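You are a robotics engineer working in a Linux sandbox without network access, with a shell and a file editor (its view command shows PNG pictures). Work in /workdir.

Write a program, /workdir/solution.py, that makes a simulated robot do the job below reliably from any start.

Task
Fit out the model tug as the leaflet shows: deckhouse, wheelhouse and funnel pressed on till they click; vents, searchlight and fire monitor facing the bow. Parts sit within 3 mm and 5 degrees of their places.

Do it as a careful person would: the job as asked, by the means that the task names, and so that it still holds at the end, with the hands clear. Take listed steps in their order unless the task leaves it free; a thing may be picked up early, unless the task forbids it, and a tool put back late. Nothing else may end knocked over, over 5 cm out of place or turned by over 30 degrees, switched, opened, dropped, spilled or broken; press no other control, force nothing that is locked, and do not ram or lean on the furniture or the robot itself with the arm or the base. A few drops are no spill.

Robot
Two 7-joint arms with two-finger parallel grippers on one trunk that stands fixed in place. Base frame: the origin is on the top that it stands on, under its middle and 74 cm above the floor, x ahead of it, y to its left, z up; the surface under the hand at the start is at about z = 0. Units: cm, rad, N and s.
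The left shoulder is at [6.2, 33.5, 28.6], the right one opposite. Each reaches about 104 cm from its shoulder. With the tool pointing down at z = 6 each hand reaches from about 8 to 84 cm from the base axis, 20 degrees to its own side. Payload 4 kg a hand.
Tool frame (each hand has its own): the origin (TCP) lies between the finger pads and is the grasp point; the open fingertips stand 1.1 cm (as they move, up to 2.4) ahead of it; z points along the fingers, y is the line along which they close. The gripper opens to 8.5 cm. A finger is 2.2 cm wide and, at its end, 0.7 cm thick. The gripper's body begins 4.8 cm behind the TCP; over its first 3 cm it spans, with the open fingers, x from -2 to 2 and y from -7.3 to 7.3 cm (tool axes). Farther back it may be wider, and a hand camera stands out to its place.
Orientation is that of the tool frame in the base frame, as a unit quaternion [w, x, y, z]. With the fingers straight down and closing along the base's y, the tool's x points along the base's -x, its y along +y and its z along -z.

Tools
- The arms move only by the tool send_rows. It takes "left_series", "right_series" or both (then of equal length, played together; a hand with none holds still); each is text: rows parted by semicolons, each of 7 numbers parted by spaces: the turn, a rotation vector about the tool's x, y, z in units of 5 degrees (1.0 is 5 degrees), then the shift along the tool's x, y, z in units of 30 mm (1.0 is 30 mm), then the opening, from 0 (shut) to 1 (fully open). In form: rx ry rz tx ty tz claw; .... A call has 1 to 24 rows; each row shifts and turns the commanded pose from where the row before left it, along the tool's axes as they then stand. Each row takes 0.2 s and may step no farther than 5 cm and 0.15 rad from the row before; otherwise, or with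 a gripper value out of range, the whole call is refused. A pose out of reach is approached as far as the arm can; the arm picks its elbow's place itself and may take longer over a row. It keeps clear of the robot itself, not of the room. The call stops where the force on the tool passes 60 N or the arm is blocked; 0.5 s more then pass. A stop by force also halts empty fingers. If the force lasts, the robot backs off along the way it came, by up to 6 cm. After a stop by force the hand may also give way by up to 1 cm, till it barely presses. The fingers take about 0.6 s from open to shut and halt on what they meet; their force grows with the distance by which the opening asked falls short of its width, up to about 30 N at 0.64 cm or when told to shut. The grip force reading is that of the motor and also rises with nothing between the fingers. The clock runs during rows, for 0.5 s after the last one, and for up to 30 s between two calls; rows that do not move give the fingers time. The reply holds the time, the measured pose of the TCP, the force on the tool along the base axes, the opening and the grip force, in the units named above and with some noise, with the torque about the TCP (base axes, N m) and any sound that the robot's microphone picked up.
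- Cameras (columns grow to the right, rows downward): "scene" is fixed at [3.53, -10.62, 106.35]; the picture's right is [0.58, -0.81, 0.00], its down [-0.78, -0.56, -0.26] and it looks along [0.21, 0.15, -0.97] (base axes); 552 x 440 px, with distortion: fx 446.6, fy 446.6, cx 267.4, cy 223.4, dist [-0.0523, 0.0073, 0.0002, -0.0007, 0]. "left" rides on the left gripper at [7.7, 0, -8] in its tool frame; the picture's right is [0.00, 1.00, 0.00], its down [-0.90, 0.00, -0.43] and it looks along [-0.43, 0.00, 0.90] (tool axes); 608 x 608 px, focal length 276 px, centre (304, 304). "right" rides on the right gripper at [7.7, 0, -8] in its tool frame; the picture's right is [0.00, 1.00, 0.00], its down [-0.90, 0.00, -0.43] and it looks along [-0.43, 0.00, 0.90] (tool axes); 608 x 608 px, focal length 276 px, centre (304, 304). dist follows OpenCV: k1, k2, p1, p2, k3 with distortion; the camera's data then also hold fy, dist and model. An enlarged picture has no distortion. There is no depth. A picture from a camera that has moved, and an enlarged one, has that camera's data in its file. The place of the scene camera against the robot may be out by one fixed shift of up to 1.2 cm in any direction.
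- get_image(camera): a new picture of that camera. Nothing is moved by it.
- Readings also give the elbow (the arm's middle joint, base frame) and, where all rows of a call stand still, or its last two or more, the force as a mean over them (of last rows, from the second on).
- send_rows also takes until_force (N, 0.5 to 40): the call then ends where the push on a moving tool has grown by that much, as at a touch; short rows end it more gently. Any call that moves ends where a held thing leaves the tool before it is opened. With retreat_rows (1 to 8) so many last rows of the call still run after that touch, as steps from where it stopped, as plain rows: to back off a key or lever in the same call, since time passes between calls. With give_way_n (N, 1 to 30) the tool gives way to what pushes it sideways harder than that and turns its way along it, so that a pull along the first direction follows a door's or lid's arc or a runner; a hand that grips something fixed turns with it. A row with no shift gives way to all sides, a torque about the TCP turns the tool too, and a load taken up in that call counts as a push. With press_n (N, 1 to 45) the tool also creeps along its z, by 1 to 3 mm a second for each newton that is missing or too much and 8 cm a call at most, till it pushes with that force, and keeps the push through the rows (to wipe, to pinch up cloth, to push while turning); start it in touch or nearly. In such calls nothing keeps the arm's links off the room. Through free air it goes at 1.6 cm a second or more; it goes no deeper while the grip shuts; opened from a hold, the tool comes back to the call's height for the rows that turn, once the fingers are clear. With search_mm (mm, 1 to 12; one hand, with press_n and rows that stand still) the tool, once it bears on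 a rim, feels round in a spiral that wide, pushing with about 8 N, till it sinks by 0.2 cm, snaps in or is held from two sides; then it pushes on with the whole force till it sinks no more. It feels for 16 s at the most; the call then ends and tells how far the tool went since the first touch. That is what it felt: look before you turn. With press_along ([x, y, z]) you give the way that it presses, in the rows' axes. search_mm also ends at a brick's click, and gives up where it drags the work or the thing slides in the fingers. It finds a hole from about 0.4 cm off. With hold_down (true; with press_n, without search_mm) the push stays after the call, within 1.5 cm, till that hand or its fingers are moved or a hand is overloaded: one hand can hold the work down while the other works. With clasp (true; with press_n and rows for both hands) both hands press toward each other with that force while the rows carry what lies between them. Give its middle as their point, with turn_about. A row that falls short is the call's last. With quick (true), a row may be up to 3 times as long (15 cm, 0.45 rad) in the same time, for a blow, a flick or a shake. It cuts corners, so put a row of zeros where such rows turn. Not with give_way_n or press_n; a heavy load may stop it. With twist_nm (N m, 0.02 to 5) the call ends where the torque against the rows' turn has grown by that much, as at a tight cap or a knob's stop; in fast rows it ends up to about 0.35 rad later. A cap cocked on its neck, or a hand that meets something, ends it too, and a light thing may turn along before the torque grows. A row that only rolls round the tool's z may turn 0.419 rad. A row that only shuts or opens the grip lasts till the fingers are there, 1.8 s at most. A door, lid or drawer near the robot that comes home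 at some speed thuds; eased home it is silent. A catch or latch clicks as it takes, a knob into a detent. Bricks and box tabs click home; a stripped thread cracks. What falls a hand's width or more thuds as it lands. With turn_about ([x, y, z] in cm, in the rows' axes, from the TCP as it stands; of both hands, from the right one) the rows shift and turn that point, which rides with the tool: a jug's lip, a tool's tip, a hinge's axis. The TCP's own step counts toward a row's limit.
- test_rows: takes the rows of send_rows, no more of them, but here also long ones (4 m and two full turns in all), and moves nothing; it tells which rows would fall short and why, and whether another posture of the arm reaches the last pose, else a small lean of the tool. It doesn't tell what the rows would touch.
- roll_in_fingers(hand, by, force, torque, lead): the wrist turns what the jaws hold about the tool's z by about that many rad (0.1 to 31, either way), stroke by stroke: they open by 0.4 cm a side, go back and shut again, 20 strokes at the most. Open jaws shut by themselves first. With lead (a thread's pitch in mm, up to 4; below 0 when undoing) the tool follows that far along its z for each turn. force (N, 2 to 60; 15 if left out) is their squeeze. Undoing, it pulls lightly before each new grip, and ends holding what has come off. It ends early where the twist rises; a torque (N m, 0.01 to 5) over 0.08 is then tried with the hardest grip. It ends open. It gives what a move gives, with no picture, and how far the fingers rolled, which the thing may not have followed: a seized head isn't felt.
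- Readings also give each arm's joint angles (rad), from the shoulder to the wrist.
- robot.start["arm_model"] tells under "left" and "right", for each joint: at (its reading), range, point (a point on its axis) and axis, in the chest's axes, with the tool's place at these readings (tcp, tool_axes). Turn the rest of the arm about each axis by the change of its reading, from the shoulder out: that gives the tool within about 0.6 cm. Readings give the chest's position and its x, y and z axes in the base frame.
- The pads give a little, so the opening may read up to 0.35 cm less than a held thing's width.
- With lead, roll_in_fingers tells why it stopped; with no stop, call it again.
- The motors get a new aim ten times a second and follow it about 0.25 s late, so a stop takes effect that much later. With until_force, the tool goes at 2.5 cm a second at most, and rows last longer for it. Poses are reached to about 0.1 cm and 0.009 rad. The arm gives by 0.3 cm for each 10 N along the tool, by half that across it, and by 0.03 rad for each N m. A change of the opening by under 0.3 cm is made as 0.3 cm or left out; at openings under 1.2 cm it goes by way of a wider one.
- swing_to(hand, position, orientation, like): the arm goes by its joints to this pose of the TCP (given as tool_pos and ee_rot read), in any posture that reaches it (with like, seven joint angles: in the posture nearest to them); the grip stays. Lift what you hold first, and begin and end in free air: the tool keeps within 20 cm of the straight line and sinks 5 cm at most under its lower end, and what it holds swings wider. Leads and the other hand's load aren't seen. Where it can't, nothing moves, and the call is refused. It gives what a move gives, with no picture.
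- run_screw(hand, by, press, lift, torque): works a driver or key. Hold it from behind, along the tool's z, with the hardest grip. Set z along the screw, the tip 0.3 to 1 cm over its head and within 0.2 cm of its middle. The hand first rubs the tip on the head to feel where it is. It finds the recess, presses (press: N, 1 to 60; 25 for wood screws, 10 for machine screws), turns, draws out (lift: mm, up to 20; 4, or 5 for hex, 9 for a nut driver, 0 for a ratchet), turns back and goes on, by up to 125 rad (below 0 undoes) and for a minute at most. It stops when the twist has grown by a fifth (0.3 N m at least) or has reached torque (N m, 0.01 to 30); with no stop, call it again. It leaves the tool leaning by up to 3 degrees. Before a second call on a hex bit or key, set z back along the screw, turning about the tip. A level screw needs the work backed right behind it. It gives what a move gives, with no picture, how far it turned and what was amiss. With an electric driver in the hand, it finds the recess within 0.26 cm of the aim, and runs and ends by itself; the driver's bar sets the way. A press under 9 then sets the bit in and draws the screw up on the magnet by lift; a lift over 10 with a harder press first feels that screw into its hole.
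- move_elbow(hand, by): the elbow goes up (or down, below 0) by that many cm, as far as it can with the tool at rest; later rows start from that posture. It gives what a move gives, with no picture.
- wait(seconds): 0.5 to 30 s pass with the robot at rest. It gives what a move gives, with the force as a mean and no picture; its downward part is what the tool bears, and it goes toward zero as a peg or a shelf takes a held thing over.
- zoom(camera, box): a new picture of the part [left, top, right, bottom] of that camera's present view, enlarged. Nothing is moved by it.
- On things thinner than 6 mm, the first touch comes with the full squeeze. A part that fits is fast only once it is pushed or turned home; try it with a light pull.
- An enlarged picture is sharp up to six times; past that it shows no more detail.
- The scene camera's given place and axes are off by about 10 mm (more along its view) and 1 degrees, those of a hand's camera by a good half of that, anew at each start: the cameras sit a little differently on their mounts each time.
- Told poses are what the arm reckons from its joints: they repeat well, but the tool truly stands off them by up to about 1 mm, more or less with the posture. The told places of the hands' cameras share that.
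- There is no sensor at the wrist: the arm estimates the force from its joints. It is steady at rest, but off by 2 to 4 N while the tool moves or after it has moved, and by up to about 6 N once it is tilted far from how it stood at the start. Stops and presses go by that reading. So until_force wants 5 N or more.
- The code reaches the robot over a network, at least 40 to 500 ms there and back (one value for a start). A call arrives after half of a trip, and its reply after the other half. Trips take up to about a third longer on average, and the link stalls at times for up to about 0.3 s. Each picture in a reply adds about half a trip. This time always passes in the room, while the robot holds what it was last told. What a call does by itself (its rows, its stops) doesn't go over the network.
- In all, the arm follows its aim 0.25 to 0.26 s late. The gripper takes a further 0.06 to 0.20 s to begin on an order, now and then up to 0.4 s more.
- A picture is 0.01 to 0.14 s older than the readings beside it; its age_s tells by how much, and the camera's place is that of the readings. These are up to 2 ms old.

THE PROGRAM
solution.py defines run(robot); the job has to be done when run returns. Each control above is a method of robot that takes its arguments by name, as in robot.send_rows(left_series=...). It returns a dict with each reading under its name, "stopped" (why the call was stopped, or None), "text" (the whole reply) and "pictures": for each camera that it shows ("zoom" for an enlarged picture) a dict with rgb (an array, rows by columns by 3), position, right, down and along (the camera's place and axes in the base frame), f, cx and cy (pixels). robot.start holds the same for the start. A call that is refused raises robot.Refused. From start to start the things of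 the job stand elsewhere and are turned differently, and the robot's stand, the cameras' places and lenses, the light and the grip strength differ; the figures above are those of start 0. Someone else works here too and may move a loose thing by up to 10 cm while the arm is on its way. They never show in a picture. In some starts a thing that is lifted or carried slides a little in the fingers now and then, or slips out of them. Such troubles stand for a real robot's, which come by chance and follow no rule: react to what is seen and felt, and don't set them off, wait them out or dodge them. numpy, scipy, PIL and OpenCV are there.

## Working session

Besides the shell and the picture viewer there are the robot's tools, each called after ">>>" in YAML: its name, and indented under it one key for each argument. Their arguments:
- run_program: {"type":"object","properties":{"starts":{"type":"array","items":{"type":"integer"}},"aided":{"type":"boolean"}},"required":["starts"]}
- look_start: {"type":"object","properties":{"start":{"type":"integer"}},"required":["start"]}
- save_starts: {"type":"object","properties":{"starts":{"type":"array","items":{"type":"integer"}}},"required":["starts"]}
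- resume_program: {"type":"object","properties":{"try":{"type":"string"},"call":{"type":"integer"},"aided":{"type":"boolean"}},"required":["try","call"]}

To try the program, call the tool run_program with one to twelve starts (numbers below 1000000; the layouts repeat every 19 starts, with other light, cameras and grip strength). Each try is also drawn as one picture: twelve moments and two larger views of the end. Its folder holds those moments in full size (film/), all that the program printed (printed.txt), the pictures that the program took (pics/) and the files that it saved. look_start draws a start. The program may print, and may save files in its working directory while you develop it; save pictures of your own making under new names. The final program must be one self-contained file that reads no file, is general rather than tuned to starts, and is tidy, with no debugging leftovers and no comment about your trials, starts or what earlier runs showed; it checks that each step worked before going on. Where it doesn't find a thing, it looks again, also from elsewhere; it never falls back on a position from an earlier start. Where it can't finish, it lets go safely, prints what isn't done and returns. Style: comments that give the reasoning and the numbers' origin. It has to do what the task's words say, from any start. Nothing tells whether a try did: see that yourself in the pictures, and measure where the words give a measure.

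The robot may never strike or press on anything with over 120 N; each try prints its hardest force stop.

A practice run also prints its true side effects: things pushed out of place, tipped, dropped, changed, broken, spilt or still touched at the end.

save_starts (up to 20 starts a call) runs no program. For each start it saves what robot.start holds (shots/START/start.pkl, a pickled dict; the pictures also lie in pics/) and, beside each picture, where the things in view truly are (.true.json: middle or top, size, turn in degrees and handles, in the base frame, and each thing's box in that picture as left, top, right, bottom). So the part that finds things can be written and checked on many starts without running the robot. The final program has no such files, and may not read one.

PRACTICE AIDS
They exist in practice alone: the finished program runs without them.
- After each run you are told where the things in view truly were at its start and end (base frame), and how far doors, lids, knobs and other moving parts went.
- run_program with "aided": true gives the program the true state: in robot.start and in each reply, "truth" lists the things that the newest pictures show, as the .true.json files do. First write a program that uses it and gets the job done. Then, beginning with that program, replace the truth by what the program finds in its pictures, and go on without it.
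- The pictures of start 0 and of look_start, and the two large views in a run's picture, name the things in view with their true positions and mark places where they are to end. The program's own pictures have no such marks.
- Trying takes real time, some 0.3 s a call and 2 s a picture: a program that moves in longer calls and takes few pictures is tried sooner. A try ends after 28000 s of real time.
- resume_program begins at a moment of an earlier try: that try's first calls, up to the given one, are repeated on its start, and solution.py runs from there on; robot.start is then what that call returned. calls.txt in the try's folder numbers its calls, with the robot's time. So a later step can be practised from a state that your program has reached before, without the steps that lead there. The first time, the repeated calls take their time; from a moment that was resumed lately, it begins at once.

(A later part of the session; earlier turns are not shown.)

>>> run_program:
  starts: [211,212,213,214,215,216,219]
  aided: true

```text
start 211: the program ran to its end; ended at 1557 s after 1160 calls; force stops 0; side effects: none; picture: runs/017_start211/film.png
truly, at the start (base frame, cm): tug hull on its plinth middle [30.7, -0.8, 3.8], turned 60.0 degrees; wheelhouse roof middle [39.4, -40.6, 1.6], turned -178.0 degrees; brass searchlight middle [33.8, -36.4, 2.1], turned 8.0 degrees; red fire monitor middle [31.6, -32.7, 2.2], turned 42.0 degrees; yellow mast middle [34.0, -21.5, 5.9], turned -32.0 degrees; cowl vent middle [24.0, 36.9, 2.5], turned 71.0 degrees; cowl vent middle [23.1, 15.3, 0.6], turned 160.0 degrees; green anchor windlass middle [22.9, -30.1, 1.6], turned -108.0 degrees; blue towing winch middle [28.0, 33.7, 2.3], turned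 -89.0 degrees; orange lifeboat middle [28.1, 27.5, 2.0], turned -89.0 degrees; flagstaff middle [28.1, 21.6, 3.6], turned -89.0 degrees; white deckhouse middle [46.4, 30.1, 2.3], turned 59.0 degrees; brown wheelhouse middle [41.1, -22.4, 2.4], turned -54.0 degrees; yellow funnel middle [34.7, 23.7, 3.2], turned 9.0 degrees; tug leaflet middle [61.4, -4.7, 13.3], turned -85.0 degrees; wheelhouse board middle [34.8, -30.0, 0.8], turned -90.0 degrees
truly, at the end (base frame, cm): tug hull on its plinth middle [30.7, -0.8, 3.8], turned 60.0 degrees; wheelhouse roof middle [33.0, 3.1, 11.9], turned 60.0 degrees; brass searchlight middle [34.2, 2.8, 13.2], turned 60.0 degrees; red fire monitor middle [32.4, 4.4, 13.3], turned 58.0 degrees; yellow mast middle [31.5, 0.5, 13.6], turned -120.0 degrees; cowl vent middle [29.8, -5.2, 10.2], turned 60.0 degrees; cowl vent middle [27.4, -3.9, 10.2], turned 60.0 degrees; green anchor windlass middle [35.9, 8.1, 7.2], turned -120.0 degrees; blue towing winch middle [26.8, -7.5, 7.6], turned -120.0 degrees; orange lifeboat middle [25.2, -10.5, 7.3], turned -120.0 degrees; flagstaff middle [23.5, -13.3, 8.9], turned 60.0 degrees; white deckhouse middle [31.0, -0.4, 7.8], turned 60.0 degrees; brown wheelhouse middle [32.9, 3.0, 10.1], turned 60.0 degrees; yellow funnel middle [30.0, -2.1, 10.9], turned -94.0 degrees; blue t-shirt middle [35.9, 55.1, 3.9], its own corners (two of the hem, then the upper outer ends) [[27.8, 55.6, 0.6], [35.4, 57.4, 0.5], [37.5, 45.3, 0.5], [29.8, 62.4, 0.7]], the middle of its top edge [45.1, 49.9, 0.6], 17% lying open; wheelhouse board middle [34.8, -30.0, 0.8], turned -90.0 degrees
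The deckhouse has slid in the fingers.
The port vent has slid in the fingers.
The wheelhouse has slid in the fingers.
The roof has slid in the fingers.
Setback: the searchlight slipped out of the fingers.
The mast does not sit right.
The tug is fitted out.
off: []
2405s real, cpu 290, 325 MB, elbow -46

start 212: the program ran to its end; ended at 1308 s after 1075 calls; force stops 0; side effects: none; picture: runs/017_start212/film.png
truly, at the start (base frame, cm): tug hull on its plinth middle [31.3, 4.2, 3.8], turned -170.0 degrees; wheelhouse roof middle [23.5, -13.4, 1.8], turned -156.0 degrees; brass searchlight middle [31.5, -17.0, 2.1], turned -178.0 degrees; red fire monitor middle [32.2, -29.4, 2.2], turned 38.0 degrees; yellow mast middle [36.9, -9.2, 5.0], turned -73.0 degrees; cowl vent middle [22.1, 37.3, 0.6], turned 27.0 degrees; cowl vent middle [32.3, 32.0, 2.5], turned 118.0 degrees; green anchor windlass middle [38.5, -30.6, 1.7], turned 47.0 degrees; blue towing winch middle [27.5, 33.1, 2.3], turned 150.0 degrees; orange lifeboat middle [33.5, 36.0, 2.0], turned 88.0 degrees; flagstaff middle [28.9, 28.3, 3.6], turned -84.0 degrees; white deckhouse middle [41.4, 35.5, 2.5], turned -84.0 degrees; brown wheelhouse middle [36.3, -16.6, 2.4], turned -153.0 degrees; yellow funnel middle [45.3, 26.4, 3.2], turned -178.0 degrees; tug leaflet middle [60.4, 12.2, 13.3], turned -91.0 degrees; deckhouse board middle [34.5, 34.8, 0.8], turned -84.0 degrees
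truly, at the end (base frame, cm): tug hull on its plinth middle [31.3, 4.2, 3.8], turned -170.0 degrees; wheelhouse roof middle [26.9, 3.4, 11.9], turned -171.0 degrees; brass searchlight middle [26.4, 4.5, 13.2], turned -170.0 degrees; red fire monitor middle [26.3, 2.1, 13.3], turned -170.0 degrees; yellow mast middle [29.9, 3.9, 13.6], turned 10.0 degrees; cowl vent middle [35.8, 3.5, 10.2], turned -170.0 degrees; cowl vent middle [35.4, 6.3, 10.2], turned -170.0 degrees; green anchor windlass middle [21.2, 2.5, 7.2], turned -170.0 degrees; blue towing winch middle [39.0, 5.5, 7.6], turned -170.0 degrees; orange lifeboat middle [42.4, 6.0, 7.3], turned 10.0 degrees; flagstaff middle [45.5, 6.6, 8.9], turned -170.0 degrees; white deckhouse middle [30.8, 4.1, 7.8], turned -170.0 degrees; brown wheelhouse middle [27.0, 3.4, 10.1], turned -170.0 degrees; yellow funnel middle [32.8, 4.4, 10.9], turned -161.0 degrees; deckhouse board middle [34.5, 34.8, 0.8], turned -84.0 degrees; wheelhouse board middle [34.8, -20.0, 0.8], turned -90.0 degrees
Setback: the deckhouse does not lie as it did.
The deckhouse has slid in the fingers.
The searchlight does not sit right.
The tug is fitted out.
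off: []
2097s real, cpu 236, 491 MB, elbow -44

start 213: the program ran to its end; ended at 969 s after 784 calls; force stops 0; side effects: none; picture: runs/017_start213/film.png
truly, at the start (base frame, cm): tug hull on its plinth middle [29.0, 3.7, 3.8], turned -119.0 degrees; wheelhouse roof middle [35.0, -22.7, 1.8], turned -92.0 degrees; brass searchlight middle [19.6, -23.9, 2.1], turned 11.0 degrees; red fire monitor middle [27.9, -30.5, 2.2], turned -141.0 degrees; yellow mast middle [38.2, -17.4, 5.9], turned -95.0 degrees; cowl vent middle [32.1, 22.4, 2.5], turned 9.0 degrees; cowl vent middle [17.9, 38.6, 1.6], turned 176.0 degrees; green anchor windlass middle [25.6, -24.3, 1.9], turned -101.0 degrees; blue towing winch middle [21.8, 38.6, 2.3], turned -166.0 degrees; orange lifeboat middle [28.8, 34.5, 2.0], turned -173.0 degrees; flagstaff middle [23.6, 26.1, 3.6], turned -90.0 degrees; white deckhouse middle [39.6, 37.2, 2.5], turned -123.0 degrees; brown wheelhouse middle [26.4, -35.6, 2.4], turned -101.0 degrees; yellow funnel middle [15.6, 26.9, 1.3], turned 74.0 degrees; deckhouse board middle [29.8, 32.0, 0.8], turned -90.0 degrees; orange t-shirt middle [53.0, 57.3, 3.9], its own corners (two of the hem, then the upper outer ends) [[55.4, 51.2, 0.5], [50.7, 56.3, 0.5], [54.0, 68.1, 0.5], [56.8, 59.7, 0.5]], the middle of its top edge [55.2, 58.9, 8.0], 17% lying open
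truly, at the end (base frame, cm): tug hull on its plinth middle [29.0, 3.7, 3.8], turned -119.0 degrees; wheelhouse roof middle [35.0, -22.7, 1.8], turned -92.0 degrees; brass searchlight middle [19.6, -23.9, 2.1], turned 11.0 degrees; red fire monitor middle [27.9, -30.5, 2.2], turned -141.0 degrees; yellow mast middle [38.2, -17.4, 5.9], turned -95.0 degrees; cowl vent middle [32.3, 6.9, 10.2], turned -118.0 degrees; cowl vent middle [29.8, 8.2, 10.2], turned -118.0 degrees; green anchor windlass middle [24.1, -5.2, 7.2], turned -118.0 degrees; blue towing winch middle [32.7, 10.6, 7.6], turned -119.0 degrees; orange lifeboat middle [34.4, 13.5, 7.3], turned -118.0 degrees; flagstaff middle [35.9, 16.4, 8.9], turned -118.0 degrees; white deckhouse middle [28.7, 3.3, 7.8], turned -119.0 degrees; brown wheelhouse middle [26.4, -35.6, 2.4], turned -101.0 degrees; yellow funnel middle [33.9, 26.0, 3.2], turned 13.0 degrees; deckhouse board middle [29.8, 32.0, 0.8], turned -90.0 degrees; tug leaflet middle [55.5, -1.0, 13.3], turned -92.0 degrees
The winch has slid in the fingers.
Setback: the fingers did not get hold of the starboard vent.
Setback: the starboard vent does not lie as it did.
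The starboard vent has slid in the fingers.
Setback: the left arm finds no way.
Setback: the left arm finds no way.
Setback: the left arm finds no way.
Setback: the left arm finds no way.
Setback: the left arm finds no way.
Setback: the left arm finds no way.
Setback: the left arm finds no way.
Setback: the left arm finds no way.
Stopped: too many tries.
The hand is not parked: the left arm finds no way.
Not fitted: funnel, wheelhouse, roof, fire monitor, searchlight, mast.
off: ['funnel [-20.3  -6.5  -7.7] y0 t0', 'wheelhouse [31.3 16.8 -7.7] y18 t0', 'roof [ 15.9  18.  -10.1] y27 t0', 'fire monitor [ 25.3  14.4 -11.1] y-22 t0', 'searchlight [ 24.1   6.4 -11.1] y130 t0', 'mast [12.7 18.3 -7.7] y24 t0']
1619s real, cpu 200, 287 MB, elbow -38

start 214: the program ran to its end; ended at 1908 s after 1363 calls; force stops 0; side effects: none; picture: runs/017_start214/film.png
truly, at the start (base frame, cm): tug hull on its plinth middle [29.9, 1.2, 3.8], turned -9.0 degrees; wheelhouse roof middle [46.2, -40.0, 1.6], turned 94.0 degrees; brass searchlight middle [45.0, -29.8, 2.1], turned 58.0 degrees; red fire monitor middle [30.7, -33.9, 2.2], turned -20.0 degrees; yellow mast middle [38.4, -46.9, 0.5], turned -41.0 degrees; cowl vent middle [21.6, 17.7, 0.6], turned -175.0 degrees; cowl vent middle [40.7, 36.5, 2.5], turned -44.0 degrees; green anchor windlass middle [27.4, -26.1, 1.9], turned 13.0 degrees; blue towing winch middle [30.1, 34.7, 2.3], turned 73.0 degrees; orange lifeboat middle [36.1, 25.0, 2.0], turned 12.0 degrees; flagstaff middle [28.6, 21.1, 3.6], turned -90.0 degrees; white deckhouse middle [41.8, 17.2, 2.5], turned -91.0 degrees; brown wheelhouse middle [43.3, -24.5, 2.4], turned -19.0 degrees; yellow funnel middle [48.8, 35.9, 1.3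], turned -80.0 degrees; tug leaflet middle [59.7, 7.6, 13.3], turned -95.0 degrees; deckhouse board middle [34.8, 27.0, 0.8], turned -90.0 degrees
truly, at the end (base frame, cm): tug hull on its plinth middle [29.9, 1.2, 3.8], turned -9.0 degrees; wheelhouse roof middle [34.4, 0.5, 11.9], turned -9.0 degrees; brass searchlight middle [34.5, -0.8, 13.2], turned -9.0 degrees; red fire monitor middle [35.4, 1.5, 13.3], turned -9.0 degrees; yellow mast middle [31.3, 1.0, 13.6], turned 170.0 degrees; cowl vent middle [25.4, 0.5, 10.2], turned -10.0 degrees; cowl vent middle [25.8, 3.2, 10.2], turned -9.0 degrees; green anchor windlass middle [40.0, -0.5, 7.2], turned -9.0 degrees; blue towing winch middle [22.2, 2.4, 7.6], turned 171.0 degrees; orange lifeboat middle [18.8, 3.0, 7.3], turned -9.0 degrees; flagstaff middle [15.6, 3.5, 8.9], turned -9.0 degrees; white deckhouse middle [30.4, 1.1, 7.8], turned -9.0 degrees; brown wheelhouse middle [34.2, 0.5, 10.1], turned -10.0 degrees; yellow funnel middle [28.4, 1.4, 10.9], turned 24.0 degrees; blue t-shirt middle [35.9, 55.1, 3.9], its own corners (two of the hem, then the upper outer ends) [[27.8, 55.6, 0.6], [35.4, 57.4, 0.5], [37.5, 45.3, 0.5], [29.8, 62.4, 0.7]], the middle of its top edge [45.1, 49.9, 0.6], 17% lying open; wheelhouse board middle [34.5, -29.8, 0.8], turned -91.0 degrees
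The flagstaff has slid in the fingers.
The starboard vent has slid in the fingers.
Setback: the starboard vent slipped out of the fingers.
Setback: the starboard vent slipped out of the fingers.
The mast has slid in the fingers.
The tug is fitted out.
off: []
2918s real, cpu 346, 347 MB, elbow -56

start 215: the program ran to its end; ended at 1247 s after 1016 calls; force stops 0; side effects: none; picture: runs/017_start215/film.png
truly, at the start (base frame, cm): tug hull on its plinth middle [24.9, 1.1, 3.8], turned 27.0 degrees; wheelhouse roof middle [43.0, -40.7, 1.6], turned 162.0 degrees; brass searchlight middle [38.7, -32.8, 2.1], turned -73.0 degrees; red fire monitor middle [42.8, -29.3, 2.2], turned 90.0 degrees; yellow mast middle [29.7, -38.5, 5.9], turned 157.0 degrees; cowl vent middle [36.0, 23.9, 2.5], turned 25.0 degrees; cowl vent middle [29.5, 16.9, 2.5], turned 102.0 degrees; green anchor windlass middle [34.3, -40.8, 1.6], turned -19.0 degrees; blue towing winch middle [24.5, 29.9, 2.3], turned 167.0 degrees; orange lifeboat middle [25.8, 22.9, 2.0], turned 0.0 degrees; flagstaff middle [29.3, 20.8, 3.6], turned -86.0 degrees; white deckhouse middle [42.1, 27.6, 2.5], turned -86.0 degrees; brown wheelhouse middle [27.2, -25.4, 2.4], turned -88.0 degrees; yellow funnel middle [25.5, 35.6, 3.2], turned -83.0 degrees; tug leaflet middle [61.3, 0.7, 13.3], turned -90.0 degrees; wheelhouse board middle [34.8, -30.0, 0.8], turned -90.0 degrees
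truly, at the end (base frame, cm): tug hull on its plinth middle [24.9, 1.1, 3.8], turned 27.0 degrees; wheelhouse roof middle [28.9, 3.2, 11.9], turned 27.0 degrees; brass searchlight middle [29.7, 2.3, 13.2], turned 27.0 degrees; red fire monitor middle [29.1, 4.6, 13.3], turned 27.0 degrees; yellow mast middle [26.2, 1.8, 13.6], turned -153.0 degrees; cowl vent middle [20.4, 0.4, 10.2], turned 27.0 degrees; cowl vent middle [21.7, -2.1, 10.2], turned 27.0 degrees; green anchor windlass middle [34.0, 5.8, 7.2], turned -153.0 degrees; blue towing winch middle [18.0, -2.5, 7.6], turned 27.0 degrees; orange lifeboat middle [15.0, -4.0, 7.3], turned 27.0 degrees; flagstaff middle [12.1, -5.5, 8.9], turned 27.0 degrees; white deckhouse middle [25.4, 1.3, 7.8], turned 27.0 degrees; brown wheelhouse middle [28.8, 3.1, 10.1], turned 27.0 degrees; yellow funnel middle [23.6, 0.4, 10.9], turned -10.0 degrees; blue t-shirt middle [35.9, 55.1, 3.9], its own corners (two of the hem, then the upper outer ends) [[27.8, 55.6, 0.6], [35.4, 57.4, 0.5], [37.5, 45.3, 0.5], [29.8, 62.4, 0.7]], the middle of its top edge [45.1, 49.8, 0.6], 17% lying open; wheelhouse board middle [34.8, -30.0, 0.8], turned -90.0 degrees
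The port vent does not sit right.
The starboard vent does not sit right.
The tug is fitted out.
off: []
1985s real, cpu 220, 290 MB, elbow -44

start 216: the program ran to its end; ended at 1647 s after 1141 calls; force stops 0; side effects: none; picture: runs/017_start216/film.png
truly, at the start (base frame, cm): tug hull on its plinth middle [28.0, 4.5, 3.8], turned -173.0 degrees; wheelhouse roof middle [42.7, -33.5, 1.8], turned 69.0 degrees; brass searchlight middle [48.0, -15.1, 0.6], turned -123.0 degrees; red fire monitor middle [31.3, -31.3, 2.2], turned 1.0 degrees; yellow mast middle [33.8, -21.7, 5.9], turned 89.0 degrees; cowl vent middle [35.6, 25.2, 2.5], turned 136.0 degrees; cowl vent middle [31.2, 23.2, 2.5], turned -90.0 degrees; green anchor windlass middle [25.4, -25.0, 1.9], turned -113.0 degrees; blue towing winch middle [43.4, 40.2, 2.3], turned 120.0 degrees; orange lifeboat middle [23.8, 37.0, 2.0], turned 144.0 degrees; flagstaff middle [27.5, 25.2, 3.6], turned -92.0 degrees; white deckhouse middle [40.9, 30.8, 2.5], turned -92.0 degrees; brown wheelhouse middle [40.9, -18.5, 2.4], turned -147.0 degrees; yellow funnel middle [23.1, 28.4, 3.2], turned -160.0 degrees; tug leaflet middle [59.8, 10.4, 13.3], turned -88.0 degrees; deckhouse board middle [33.9, 30.9, 0.8], turned -92.0 degrees
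truly, at the end (base frame, cm): tug hull on its plinth middle [28.0, 4.5, 3.8], turned -173.0 degrees; wheelhouse roof middle [23.6, 4.0, 11.9], turned -172.0 degrees; brass searchlight middle [23.0, 5.1, 13.2], turned -172.0 degrees; red fire monitor middle [22.9, 2.7, 13.3], turned -172.0 degrees; yellow mast middle [26.6, 4.4, 13.6], turned -172.0 degrees; cowl vent middle [32.5, 3.7, 10.2], turned -172.0 degrees; cowl vent middle [32.2, 6.5, 10.2], turned -172.0 degrees; green anchor windlass middle [17.9, 3.3, 7.2], turned 7.0 degrees; blue towing winch middle [35.8, 5.6, 7.6], turned -172.0 degrees; orange lifeboat middle [39.2, 6.0, 7.3], turned -173.0 degrees; flagstaff middle [42.4, 6.4, 8.9], turned -173.0 degrees; white deckhouse middle [27.5, 4.5, 7.8], turned -173.0 degrees; brown wheelhouse middle [23.7, 4.0, 10.1], turned -173.0 degrees; yellow funnel middle [29.5, 4.7, 10.9], turned -128.0 degrees; deckhouse board middle [33.9, 31.0, 0.8], turned -92.0 degrees; wheelhouse board middle [34.8, -25.0, 0.8], turned -90.0 degrees
The deckhouse has slid in the fingers.
The funnel has slid in the fingers.
The roof has slid in the fingers.
The fire monitor does not sit right.
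The searchlight does not sit right.
The mast has slid in the fingers.
The mast has slid in the fingers.
The mast has slid in the fingers.
The mast does not sit right.
The tug is fitted out.
off: []
2526s real, cpu 267, 455 MB, elbow -56

start 219: the program ran to its end; ended at 1616 s after 1151 calls; force stops 0; side effects: none; picture: runs/017_start219/film.png
truly, at the start (base frame, cm): tug hull on its plinth middle [29.1, 8.5, 3.8], turned 72.0 degrees; wheelhouse roof middle [40.5, -28.9, 1.8], turned -49.0 degrees; brass searchlight middle [33.1, -28.9, 2.1], turned -154.0 degrees; red fire monitor middle [25.8, -23.2, 2.2], turned 173.0 degrees; yellow mast middle [29.2, -29.6, 5.9], turned 152.0 degrees; cowl vent middle [29.8, 34.3, 2.5], turned 85.0 degrees; cowl vent middle [26.2, 28.0, 2.5], turned 25.0 degrees; green anchor windlass middle [23.3, -17.2, 1.9], turned 170.0 degrees; blue towing winch middle [23.5, 45.0, 2.3], turned -76.0 degrees; orange lifeboat middle [20.5, 36.8, 2.0], turned -127.0 degrees; flagstaff middle [21.0, 31.5, 3.6], turned -93.0 degrees; white deckhouse middle [38.1, 35.0, 2.5], turned -6.0 degrees; brown wheelhouse middle [41.7, -21.1, 2.1], turned 87.0 degrees; yellow funnel middle [35.8, 46.2, 3.2], turned 70.0 degrees; tug leaflet middle [56.8, 5.0, 13.3], turned -91.0 degrees; wheelhouse board middle [29.8, -20.0, 0.8], turned -90.0 degrees
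truly, at the end (base frame, cm): tug hull on its plinth middle [29.1, 8.5, 3.8], turned 72.0 degrees; wheelhouse roof middle [30.5, 12.8, 11.9], turned 71.0 degrees; brass searchlight middle [31.7, 12.7, 13.2], turned 72.0 degrees; red fire monitor middle [29.6, 13.9, 13.3], turned 70.0 degrees; yellow mast middle [29.5, 9.8, 13.6], turned 72.0 degrees; cowl vent middle [29.1, 3.9, 10.2], turned 71.0 degrees; cowl vent middle [26.4, 4.8, 10.2], turned 72.0 degrees; green anchor windlass middle [32.3, 18.2, 7.2], turned 72.0 degrees; blue towing winch middle [26.7, 1.1, 7.6], turned -108.0 degrees; orange lifeboat middle [25.7, -2.1, 7.3], turned -108.0 degrees; flagstaff middle [24.7, -5.3, 8.9], turned 72.0 degrees; white deckhouse middle [29.3, 9.0, 7.8], turned 72.0 degrees; brown wheelhouse middle [30.5, 12.7, 10.1], turned 72.0 degrees; yellow funnel middle [28.7, 7.1, 10.9], turned 61.0 degrees; deckhouse board middle [27.6, 37.1, 0.8], turned -93.0 degrees; wheelhouse board middle [29.8, -20.0, 0.8], turned -90.0 degrees
The windlass has slid in the fingers.
The winch has slid in the fingers.
The port vent has slid in the fingers.
The port vent does not sit right.
The starboard vent has slid in the fingers.
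The starboard vent does not sit right.
The roof has slid in the fingers.
The fire monitor has slid in the fingers.
The tug is fitted out.
off: []
2443s real, cpu 267, 295 MB, elbow -38
```

```bash
rm -rf /workdir/runs/017*/pics; cd /workdir/dev; ./lg 017_start213 | grep -B12 -m1 "finds no way"; echo; ./lg 017_start213 | grep -A22 -B1 -m1 "PLAN starboard" | grep -v -E "others|trim"; echo; grep -h WIDE ../runs/017*/log.txt | cut -c1-130 | head -12
```

```text
 go lay #735 t=914 until_force=5 p=[44.95 27.76 2.82] F=[-1. -1. 3.] w=2.59 row 13 touch
 go grip #736 t=916 p=[44.95 27.76 2.81] F=[0 -1. 2.] w=4.15 
 others boar82/93
 found funnel v[122, 124] 8:73/83/100 low -0.10 c=[45. 29.13 1.31] t91 y-163 TRUE d=[-0.1 0.1 0] t90 y0
PLAN funnel left 4s at 1567s #755 final=False w=2.60 y=[0 1. 0.] tip=[0.16 0 1.46] lean 40->51 spare 1.5 take=[45.16 29.82 3.07] leave=[35.69 26. 3.81]
 take funnel v[126] 10:82/85/100 c=[45.01 29.19 1.41] t91 y-164 TRUE d=[-0.1 0 -0.1] t90 y0
 trim 3 calls, left [-0.01 0.01 -0.02] 0.0036
 go grip #767 t=948 p=[45.14 29.9 3.04] F=[0 1. 2.] w=2.57 
 grip v127 67 68 [-0.02 0.01 -0.01] [0 0 0] w=2.57 t92 y-159 TRUE d=[0 0 -0.1] t90 y0
 grip v128 72 74 [0 -0.01 0.] [0 0 0] w=2.57 t0 y-180 TRUE d=[0 0 0] t1 y13
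 go lay #779 t=965 until_force=5 p=[35.66 26.03 3.91] F=[-3. 1. 4.] w=2.57 row 13 touch
 go grip #780 t=967 p=[35.66 26.03 3.91] F=[-3. 0 3.] w=4.25 
!! Setback: the left arm finds no way.

 found starboard vent v[81, 83] 4:74/89/100 low -0.01 c=[17.95 38.48 1.61] t2 y175 TRUE d=[0 0.1 0] t0 y176
PLAN starboard vent left 6s at 1194s #528 final=True w=1.50 y=[0 1. 0.] tip=[0.12 0 2.13] lean 24->24 spare 1.5 take=[18.87 38.41 4.32] leave=[30.29 8.93 12.92]
 take starboard vent v[85] 1:52/70/100 c=[17.96 38.51 1.59] t0 y175 TRUE d=[-0.1 0.1 0.] t0 y176
 go grip #541 t=702 p=[18.9 38.47 4.62] F=[0 1. 10.] w=1.01 
 ** MOVED #542 cowl vent [17.8, 38.6, 1.6] y175 t5 -> [16.8, 38.2, 0.6] y163 t86
 go grip #542 t=704 p=[18.88 38.47 4.6] F=[0 1. 1.] w=3.0 
!! Setback: the fingers did not get hold of the starboard vent.
 found starboard vent v[86, 88] 3:58/93/100 low -0.01 c=[17.03 38.15 0.74] t82 y122 TRUE d=[-0.2 0 -0.1] t86 y163
PLAN aside starboard vent left 4s at 1239s #562 final=False w=1.00 y=[0 1. 0.] tip=[-0.29 0 2.08] lean 35->35 spare 1.5 take=[17.9 37.55 3.13] leave=[35.05 26.12 4.01]
PLAN starboard vent left 5s at 1239s #562 final=False w=1.00 y=[0 1. 0.] tip=[-0.29 0 2.08] lean 35->35 spare 1.5 take=[17.9 37.55 3.13] leave=[35.05 26.12 4.01]
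 take starboard vent v[90] -1:34/63/100 c=[17.19 38.13 0.76] t82 y123 TRUE d=[-0.4 0.1 -0.2] t86 y163
!! Setback: the starboard vent does not lie as it did.
 found starboard vent v[91, 93] 3:54/93/100 low -0.07 c=[17. 38.16 0.7] t81 y175 TRUE d=[-0.2 0 -0.1] t86 y163
PLAN aside starboard vent left 5s at 1271s #586 final=False w=1.14 y=[0 1. 0.] tip=[0.04 0 1.47] lean 24->24 spare 1.5 take=[18.14 38.18 2.96] leave=[39.53 29.03 3.84]
PLAN starboard vent left 6s at 1271s #586 final=False w=1.14 y=[0 1. 0.] tip=[0.04 0 1.47] lean 24->24 spare 1.5 take=[18.14 38.18 2.96] leave=[39.53 29.03 3.84]
 take starboard vent v[95] 1:44/78/100 c=[17.07 38.16 0.77] t81 y176 TRUE d=[-0.3 0 -0.2] t86 y163
 go grip #595 t=750 p=[18.22 38.16 2.99] F=[1. 2. 3.] w=1.13 
!! The starboard vent has slid in the fingers.
 grip v96 28 38 38 38 38 40 36 34 52 [-0.3 0 -0.01] [-13.4 6.2 4.4] w=1.13 t87 y-97 TRUE d=[-0.1 0 -0.1] t87 y-93
 grip v97 67 68 [0 0.01 0] [0 0 0.] w=1.13 t81 y114 TRUE d=[0 0 0] t81 y160
 go lay #603 t=764 until_force=5 p=[39.32 28.27 3.72] F=[1. 0 2.] w=1.13 row 11 touch

   WIDE 688 [34.11, -53.41, 52.41] [32.34, -27.29, 4.56] [-0.613, 0.974, -0.243, 1.977, -0.464, 1.025, 2.826]
   WIDE 691 [35.39, -50.9, 52.79] [32.34, -26.93, 4.35] [-0.532, 0.96, -0.119, 1.998, -0.576, 1.051, 2.95]
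   WIDE 692 [34.89, -52.8, 52.01] [32.01, -26.2, 3.71] [-0.585, 0.984, -0.209, 2.012, -0.531, 0.984, 2.894]
   WIDE 693 [34.81, -53.43, 51.5] [31.87, -25.9, 3.43] [-0.6, 0.998, -0.248, 2.012, -0.499, 0.962, 2.852]
   WIDE 694 [34.21, -54.3, 51.4] [31.88, -25.93, 3.59] [-0.63, 1.002, -0.291, 2.012, -0.464, 0.948, 2.813]
   WIDE 695 [33.31, -56.0, 50.88] [31.87, -26.03, 3.46] [-0.684, 1.016, -0.358, 2.019, -0.414, 0.909, 2.761]
   WIDE 696 [33.29, -56.0, 50.8] [31.82, -25.85, 3.55] [-0.684, 1.019, -0.363, 2.016, -0.41, 0.916, 2.765]
   WIDE 697 [33.51, -55.81, 50.8] [31.88, -25.98, 3.49] [-0.677, 1.021, -0.358, 2.009, -0.405, 0.923, 2.751]
   WIDE 698 [33.51, -55.81, 50.8] [31.88, -25.98, 3.49] [-0.677, 1.021, -0.358, 2.009, -0.405, 0.923, 2.751]
   WIDE 699 [31.4, -55.21, 53.8] [31.88, -25.96, 6.97] [-0.7, 0.935, -0.382, 2.028, -0.415, 0.981, 2.719]
   WIDE 861 [35.79, -51.21, 52.11] [40.79, -29.49, 6.64] [-0.529, 0.986, -0.585, 1.604, 0.063, 1.248, 1.515]
   WIDE 863 [37.03, -55.8, 45.6] [45.09, -28.84, 6.06] [-0.616, 1.162, -0.513, 1.429, -0.216, 1.365, 2.431]
```

```bash
cd /workdir/dev; ./lg 017_start214 | grep -E "MOVED|PLAN (mast|aside|roof|star)|Setb"; ./lg 017_start214 | grep -A12 -m1 "PLAN mast" ; for s in 211 212 213 214 215 216 219; do ./lg 017_start$s | grep -E "go take|thread False|search_mm"; done
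```

```text
PLAN aside starboard vent left 7s at 1213s #488 final=False w=1.00 y=[0 1. 0] tip=[-0.13 0 1.77] lean 24->24 spare 1.5 take=[22.37 17.97 3.03] leave=[34.4 24.7 3.91]
PLAN starboard vent left 10s at 1213s #488 final=False w=1.00 y=[0 1. 0] tip=[-0.13 0 1.77] lean 24->24 spare 1.5 take=[22.37 17.97 3.03] leave=[34.4 24.7 3.91]
 ** MOVED #507 cowl vent [34.1, 24.1, 1.6] y-143 t86 -> [34.1, 24.1, 1.5] y-140 t86
PLAN starboard vent left 3s at 1271s #526 final=True w=1.36 y=[0 1. 0.] tip=[-0.52 0 1.72] lean 55->32 spare 1.5 take=[33.09 22.23 3.5] leave=[23.58 0.73 12.36]
!! Setback: the starboard vent slipped out of the fingers.
 ** MOVED #545 cowl vent [44.2, -9.1, 3.0] y41 t82 -> [47.5, -4.9, 1.0] y50 t82
 ** MOVED #546 cowl vent [47.5, -4.9, 1.0] y50 t82 -> [48.2, -5.1, 0.6] y106 t86
PLAN aside starboard vent right 17s at 1539s #637 final=False w=3.15 y=[0 0 1.] tip=[0.51 0.69 1.57] lean 2->2 spare 1.5 take=[47.48 -5.17 2.63] leave=[31.63 -23.62 3.51]
PLAN starboard vent right 18s at 1539s #637 final=False w=3.15 y=[0 0 1.] tip=[0.51 0.69 1.57] lean 2->2 spare 1.5 take=[47.48 -5.17 2.63] leave=[31.63 -23.62 3.51]
 ** MOVED #664 cowl vent [31.0, -24.0, 1.6] y-45 t86 -> [31.0, -24.0, 1.5] y-86 t86
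PLAN starboard vent right 3s at 1629s #684 final=True w=1.36 y=[0 1. 0.] tip=[-0.52 0 1.72] lean 55->32 spare 1.5 take=[31.81 -25.85 3.51] leave=[23.58 0.73 12.36]
!! Setback: the starboard vent slipped out of the fingers.
 ** MOVED #718 cowl vent [25.5, 0.5, 10.2] y-13 t7 -> [25.4, 0.5, 10.2] y-15 t0
PLAN starboard vent left 1s at 1811s #767 final=True w=1.31 y=[-1. 0 0.] tip=[0.06 0 1.4] lean 0->0 spare 1.5 take=[25.29 0.53 12.4] leave=[25.32 0.45 12.41]
PLAN aside funnel left 7s at 1876s #807 final=False w=4.55 y=[0 0 -1.] tip=[-0.67 0.08 2.28] lean 1->1 spare 1.5 take=[48.95 35.21 3.38] leave=[31.62 24.79 4.26]
PLAN roof right 2s at 2199s #1005 final=True w=4.42 y=[-1. 0 0.] tip=[0 0 0.35] lean 17->0 spare 1.5 take=[46.66 -39.98 3.06] leave=[34.14 0.49 13.54]
PLAN aside mast right 4s at 2557s #1176 final=False w=1.28 y=[0 -1. 0.] tip=[0.37 0 1.26] lean 5->5 spare 1.5 take=[39.13 -43.16 2.8] leave=[36.81 -26.02 3.68]
PLAN mast right 5s at 2557s #1176 final=False w=1.28 y=[0 -1. 0.] tip=[0.37 0 1.26] lean 5->5 spare 1.5 take=[39.13 -43.16 2.8] leave=[36.81 -26.02 3.68]
 ** MOVED #1197 yellow mast [40.0, -24.0, 1.4] y99 t92 -> [40.1, -24.1, 1.4] y-20 t93
PLAN mast right 4s at 2636s #1217 final=False w=1.28 y=[-0.08 -1. 0.] tip=[-0.39 0.03 1.08] lean 40->53 spare 1.5 take=[38.19 -25.45 3.82] leave=[40.19 -21.69 3.4]
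PLAN mast right 2s at 2720s #1259 final=True w=0.72 y=[1. 0 0.] tip=[0 0 5.] lean 0->0 spare 1.5 take=[40.03 -24.1 8.29] leave=[31.37 0.94 16.01]
PLAN mast right 5s at 2557s #1176 final=False w=1.28 y=[0 -1. 0.] tip=[0.37 0 1.26] lean 5->5 spare 1.5 take=[39.13 -43.16 2.8] leave=[36.81 -26.02 3.68]
 take mast v[191] 22:90/85/100 c=[38.46 -46.9 0.52] t94 y136 TRUE d=[-0.1 0 0] t93 y-41
 go grip #1188 t=1675 p=[39.09 -43.22 2.85] F=[-1. 0 1.] w=1.33 
 grip v192 84 83 [0.01 -0.03 0] [0 0 0.] w=1.33 t94 y140 TRUE d=[0 0 0] t92 y-30
 grip v193 84 89 [0 0 0] [0 0 0.] w=1.33 t94 y-94 TRUE d=[0 0 0] t93 y94
 go lay #1196 t=1689 until_force=5 p=[36.84 -26.05 3.73] F=[-2. 0 2.] w=1.33 row 13 touch
 ** MOVED #1197 yellow mast [40.0, -24.0, 1.4] y99 t92 -> [40.1, -24.1, 1.4] y-20 t93
 go grip #1197 t=1690 p=[36.84 -26.05 3.73] F=[-2. 0 0.] w=2.91 
 others boar85/98
 found mast v[194, 196] 21:84/92/100 low 0.91 c=[40.09 -24.05 1.38] t93 y160 TRUE d=[0 0 0.] t93 y-20
PLAN mast right 4s at 2636s #1217 final=False w=1.28 y=[-0.08 -1. 0.] tip=[-0.39 0.03 1.08] lean 40->53 spare 1.5 take=[38.19 -25.45 3.82] leave=[40.19 -21.69 3.4]
 take mast v[198] 18:86/86/100 c=[40.07 -24.06 1.37] t93 y160 TRUE d=[0 0 0.] t93 y-20
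 go grip #1228 t=1723 p=[38.22 -25.48 3.87] F=[-2. 1. 0] w=1.27 
 go press_down #188 t=282 press_n=10 search_mm=3 p=[31.09 4.08 9.68] F=[1. -1. -1.] w=4.81 the left tool went since the first touch: [-0.04, -0.09, 0.06] row 2 : it sank and b
 thread False [-0.09 -0.12 0.59]
 go press_down #797 t=976 press_n=10 search_mm=3 p=[26.84 3.27 13.52] F=[2. 0 2.] w=4.39 the right tool went since the first touch: [-0.23, -0.09, -0.59] row 2 : it sank and b
 go press_down #237 t=343 press_n=10 search_mm=3 p=[24.47 -5.35 9.03] F=[-1. 2. 0.] w=1.99 the right tool went since the first touch: [-0.13, 0.04, -0.65] row 2 : it sank and 
 go press_down #716 t=1051 press_n=10 search_mm=3 p=[23.57 1. 13.26] F=[-3. 0 2.] w=0.0 the right tool went since the first touch: [0.08, 0.37, -0.01] row 2 : the held thing l
 go press_down #726 t=898 press_n=10 search_mm=3 p=[28.8 3.05 11.98] F=[1. 0 1.] w=3.8 the right tool went since the first touch: [-0.01, -0.27, -0.64] row 2 : it sank and bea
 go press_down #792 t=979 press_n=10 search_mm=3 p=[28.98 3.02 13.5] F=[1. 0 0.] w=4.4 the right tool went since the first touch: [0.05, -0.15, -0.59] row 2 : it sank and bear
 go press_down #673 t=953 press_n=10 search_mm=3 p=[23.48 3.96 13.99] F=[2. -2. 2.] w=4.41 the right tool went since the first touch: [-0.21, -0.07, -0.55] row 2 : it sank and
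 go press_down #1022 t=1451 press_n=10 search_mm=3 p=[26.62 5.27 18.35] F=[-2. -3. 7.] w=0.4 the right tool went since the first touch: [0.1, 0.2, 0.01]
 thread False [0.2 0.27 0.86]
 go press_down #1033 t=1486 press_n=10 search_mm=3 p=[26.23 5.33 18.32] F=[0 -4. 8.] w=0.4 the right tool went since the first touch: [-0.17, 0.17, -0.02]
 thread False [-0.13 0.24 0.83]
```

```bash
cd /workdir/dev; ls; wc -l src/*; cat mk.py; cat src/50_arm.py
```

```text
b1.py
base0.py
cal0.py
cal19.pkl
cal19.py
cal7.pkl
cal7b.pkl
cams.pkl
col.pkl
col.py
draw.py
e1.py
e2.py
e3.py
e4.py
e5.py
ed.py
furn.pkl
g1.py
i1.py
i2.py
joint.py
lg
m1.py
meas.py
mk.py
models.txt
models0.txt
models_head.txt
mont.py
old_70_job.txt
opt.py
opt2.py
opt7.py
p1.py
q1.py
q2.py
q3.py
rv.py
s1.py
s2.py
src
sv.py
t1.py
t2.py
t3.py
tools.py
x_debug.py
x_exp.py
x_room.py
x_survey.py
x_tw.py
   254 src/10_geometry.py
   174 src/20_models.py
    46 src/25_robot.py
   175 src/30_view.py
   245 src/40_search.py
   185 src/50_arm.py
   158 src/55_kit.py
   271 src/60_plan.py
   235 src/70_scout.py
   309 src/80_job.py
  2052 total
import sys,glob,re
def models():
    return open('/workdir/dev/models_head.txt').read()+'\n\n'+open('/workdir/dev/models.txt').read().replace('~','').strip()+'\n'
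if __name__=='__main__':
    open('/workdir/dev/src/20_models.py','w').write(models())
    parts=[open(f).read().strip() for f in sorted(glob.glob('/workdir/dev/src/*.py'))+sys.argv[1:]]
    open('/workdir/solution.py','w').write('\n\n\n'.join(parts)+'\n')
# ---------------------------------------------------------------- arms

class Setback(Exception):
    """A step did not work."""


def wrapped(angles):
    return (angles + np.pi) % (2 * np.pi) - np.pi


def between(first, second, share):
    pose = turn(share * turn_between(first, second)) @ first
    pose[:3, 3] = first[:3, 3] + share * (second[:3, 3] - first[:3, 3])
    return pose


def steps_along(poses, length, swing):
    """The poses after the first, with more between them so that no step is longer or turns more than given."""
    steps = []
    for first, second in zip(poses, poses[1:]):
        count = max(norm(second[:3, 3] - first[:3, 3]) / length, norm(turn_between(first, second)) / swing, 1)
        steps += [between(first, second, share) for share in np.linspace(0, 1, int(np.ceil(count)) + 1)[1:]]
    return steps


def thinned(route):
    """At most nine poses of a route, with its first and last stretch: for asking the robot about it."""
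    return [route[i] for i in np.unique(np.linspace(0, len(route) - 2, 8).round().astype(int))] + route[-1:]


def stitched(tiles):
    """One picture from overlapping enlargements of one view. Each has its own exposure."""
    centres = np.array([(tile["cx"], tile["cy"]) for tile in tiles])
    corners = centres.max(0) - centres
    side = len(tiles[0]["rgb"])
    size = tuple(int(n) + side for n in corners.max(0))
    ramp = np.minimum(np.arange(1, side + 1), np.arange(side, 0, -1)).astype(np.float32)
    total, weights = np.zeros((size[1], size[0], 3), np.float32), np.full((size[1], size[0], 1), 1e-9, np.float32)
    for tile, corner in zip(tiles, corners):
        move = np.column_stack([np.eye(2), corner])
        rgb = cv2.warpAffine(np.asarray(tile["rgb"], np.float32), move, size, borderMode=cv2.BORDER_REPLICATE)
        weight = cv2.warpAffine(np.outer(ramp, ramp), move, size)[..., None]
        shared = (np.minimum(weight, weights) > 1)[..., 0]
        if shared.any():
            rgb *= (total[shared] / weights[shared]).sum(0) / (rgb[shared].sum(0) + 1)
        total += rgb * weight
        weights += weight
    return dict(tiles[0], rgb=total / weights, cx=centres[:, 0].max(), cy=centres[:, 1].max())


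class Arm:
    UPPER_ARM, FOREARM, HAND = 42.1, 31.4, 31.0  # between the joints of the robot's arm model

    def __init__(self, robot, side):
        self.robot, self.side = robot, side
        self.sign = 1 if side == "left" else -1
        joints = np.array(robot.start["arm_model"][side]["point"]) + robot.start["chest position"]
        self.shoulder = np.append(joints[0, :2], joints[1, 2])
        self.lens = robot.start["pictures"][side]
        self.mount_error = np.eye(4)
        self.biases = []  # by which the told places of the camera disagreed with those of the tool
        # The camera's colour cast is that of the light, nearly grey pixels: mostly the table.
        pixels = np.asarray(self.lens["rgb"], np.float32)[::4, ::4].reshape(-1, 3) + 1
        pixels = pixels[pixels.mean(1) >= np.median(pixels.mean(1))]
        pixels /= pixels.mean(1, keepdims=True)
        self.white = np.median(pixels[np.ptp(pixels, axis=1) <= max(0.22, np.ptp(pixels, axis=1).min())], axis=0)
        self.clicks = 0
        self.read(robot.start)
        self.opening = min(self.width, FULLY_OPEN)

    def read(self, reply):
        self.reply = reply
        self.pose = shift(reply[self.side + "_tool_pos"])
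        self.pose[:3, :3] = Rotation.from_quat(np.roll(reply[self.side + "_ee_rot"], -1)).as_matrix()
        self.width = reply[self.side + "_grip_width"]
        self.clicks += "snap" in reply["text"].partition("heard:")[2].split("\n")[0]

    def wrist(self, pose):
        return pose[:3, 3] - self.HAND * pose[:3, 2] - self.shoulder

    def posture(self, pose):
        """The joint angles for a pose, with the elbow straight above the line from shoulder to wrist."""
        x, y, z = self.wrist(pose)
        upper, fore = self.UPPER_ARM, self.FOREARM
        elbow = np.arccos(np.clip((x * x + y * y + z * z - upper ** 2 - fore ** 2) / (2 * upper * fore), -1, 1))
        lean = np.arctan2(np.hypot(x, y), z) - np.arctan2(fore * np.sin(elbow), upper + fore * np.cos(elbow))
        heading = np.arctan2(y, x)
        hand = turn(-Y * (lean + elbow)) @ turn(-Z * heading) @ pose
        way = np.arctan2(hand[1, 2], hand[0, 2])
        twist = wrapped(2 * way) / 2  # the wrist bends to both sides
        bend = np.arccos(np.clip(hand[2, 2], -1, 1)) * np.cos(way - twist)
        roll = np.arctan2(hand[0, 1] - hand[1, 0], -hand[0, 0] - hand[1, 1])
        return np.array([-heading, lean, 0, elbow, twist, bend, roll - twist]) * ([self.sign, 1] * 4)[:7]

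    def has_room(self, pose):
        """Whether the elbow can bend to this pose, and the wrist stays off the walls and the shelf."""
        x, y, z = self.wrist(pose) + self.shoulder
        return 25 < norm(self.wrist(pose)) < 71 and x < BACK_WALL - 6 and y > RIGHT_WALL + 6 and (z < 58 or x < 35.5)

    def strain(self, pose):
        """A cost for a pose: the last joint near the end of its range, or the wrist bent through straight."""
        twist, bend, roll = self.posture(pose)[4:]
        return 0.05 * abs(roll) + 3 * max(abs(wrapped(roll)) - 2.6, 0) + 0.3 * twist ** 2 + min(max(0.1 - bend, 0) * 4, 1)

    def series(self, poses):
        """The rows, as the robot takes them, that lead from where the tool is through these poses."""
        rows = []
        for before, pose in zip([self.pose] + poses, poses):
            step = inv(before) @ pose
            row = [*turn_between(np.eye(4), step) / (5 * DEG), *step[:3, 3] / 3, self.opening / FULLY_OPEN]
            rows.append(" ".join(f"{number:.5f}" for number in row))
        return {self.side + "_series": "; ".join(rows)}

    def reaches(self, poses):
        try:
            return "fall short" not in self.robot.test_rows(**self.series(poses))["text"]
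        except self.robot.Refused:
            return False

    def go(self, poses, speed=20.0, rest=0, **feeling):
        """Go straight from pose to pose (cm/s) and rest for some rows. Tells whether nothing stopped that."""
        steps = steps_along([self.pose] + poses, 0.2 * speed, min(0.14, 0.012 * speed))
        steps += ([self.pose] + steps)[-1:] * rest
        for first in range(0, len(steps), 24):
            self.read(self.robot.send_rows(**self.series(steps[first:first + 24]), **feeling))
            if self.reply["stopped"]:
                return False
        return True

    def follow(self, ways, speed):
        """Go along the first of some routes that the joints allow. Tells whether there is one."""
        route = next((route for route in ways if self.reaches(thinned(route))), [])
        for first in range(0, len(route), 4):
            if not self.go(route[first:first + 4], speed, rest=1):
                raise Setback(f"the {self.side} hand was stopped on its way")
            self.raise_elbow()
        return bool(route)

    def distance(self, pose):
        return norm((pose - self.pose)[:3, 3])

    def trim(self, pose, tolerance):
        """Go exactly to a near pose. The arm ignores changes under 0.1 cm, so it comes down onto it by a longer step."""
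        for _ in range(4):
            if self.distance(pose) > tolerance or norm(turn_between(self.pose, pose)) > 0.006:
                self.go([shift(0.4 * Z) @ pose, pose], 10, rest=1)

    def grip(self, opening):
        self.opening = min(opening, FULLY_OPEN)
        self.go([], rest=3)

    def press_down(self, force, rows, **feeling):
        self.go([], rest=rows, press_n=force, press_along=(-self.pose[2, :3]).tolist(), **feeling)

    def raise_elbow(self):
        """Left to itself the elbow wanders sideways, in the end as far as the wall."""
        sideways = unit(np.cross(self.wrist(self.pose), Z))
        if abs((self.reply[self.side + "_elbow"] - self.shoulder) @ sideways) > 4:
            self.read(self.robot.move_elbow(hand=self.side, by=15))

    def swing(self, pose):
        """Go by the joints, into the posture with the elbow up, where it is clear of the room."""
        quaternion = np.roll(Rotation.from_matrix(pose[:3, :3]).as_quat(), 1)
        self.read(self.robot.swing_to(hand=self.side, position=pose[:3, 3].tolist(),
                                      orientation=quaternion.tolist(), like=self.posture(pose).clip(-3, 3).tolist()))

    def look(self, points, detail=0.0):
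        """A view of the region round some points: one enlargement, or several for a detail in pixels per cm."""
        seen = apply(inv(self.pose @ MOUNT @ self.mount_error), points)
        full = len(self.lens["rgb"])
        pixels = np.clip(full / 2 + self.lens["f"] * seen[:, :2] / np.maximum(seen[:, 2:], 1), 0, full)
        low, high = pixels.min(0), pixels.max(0)
        side = min((high - low).max() + 1, full * self.lens["f"] / max(seen[:, 2].mean() * detail, 1))
        side = int(np.clip(side, full / 6 + 1, full))  # sharp up to six times
        counts = np.ceil(np.maximum(high - low - side, 0) / (0.92 * side)).astype(int) + 1
        slack = np.maximum(side - (high - low), 0) / 2
        corners = grid(*map(np.linspace, low - slack, high + slack - side, counts)).clip(0, full - side).astype(int)
        tiles = [self.robot.zoom(camera=self.side, box=[left, top, left + side, top + side])["pictures"]["zoom"]
                 for left, top in corners.tolist()]
        picture = stitched(tiles)
        self.biases.append(picture["position"] - (self.pose @ MOUNT)[:3, 3])
        picture.update(rgb=picture["rgb"] / self.white, position=picture["position"] - np.median(self.biases, axis=0))
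        view = View(picture, np.clip(self.width, 0, FULLY_OPEN))
        view.camera = view.told @ self.mount_error
        return view
```

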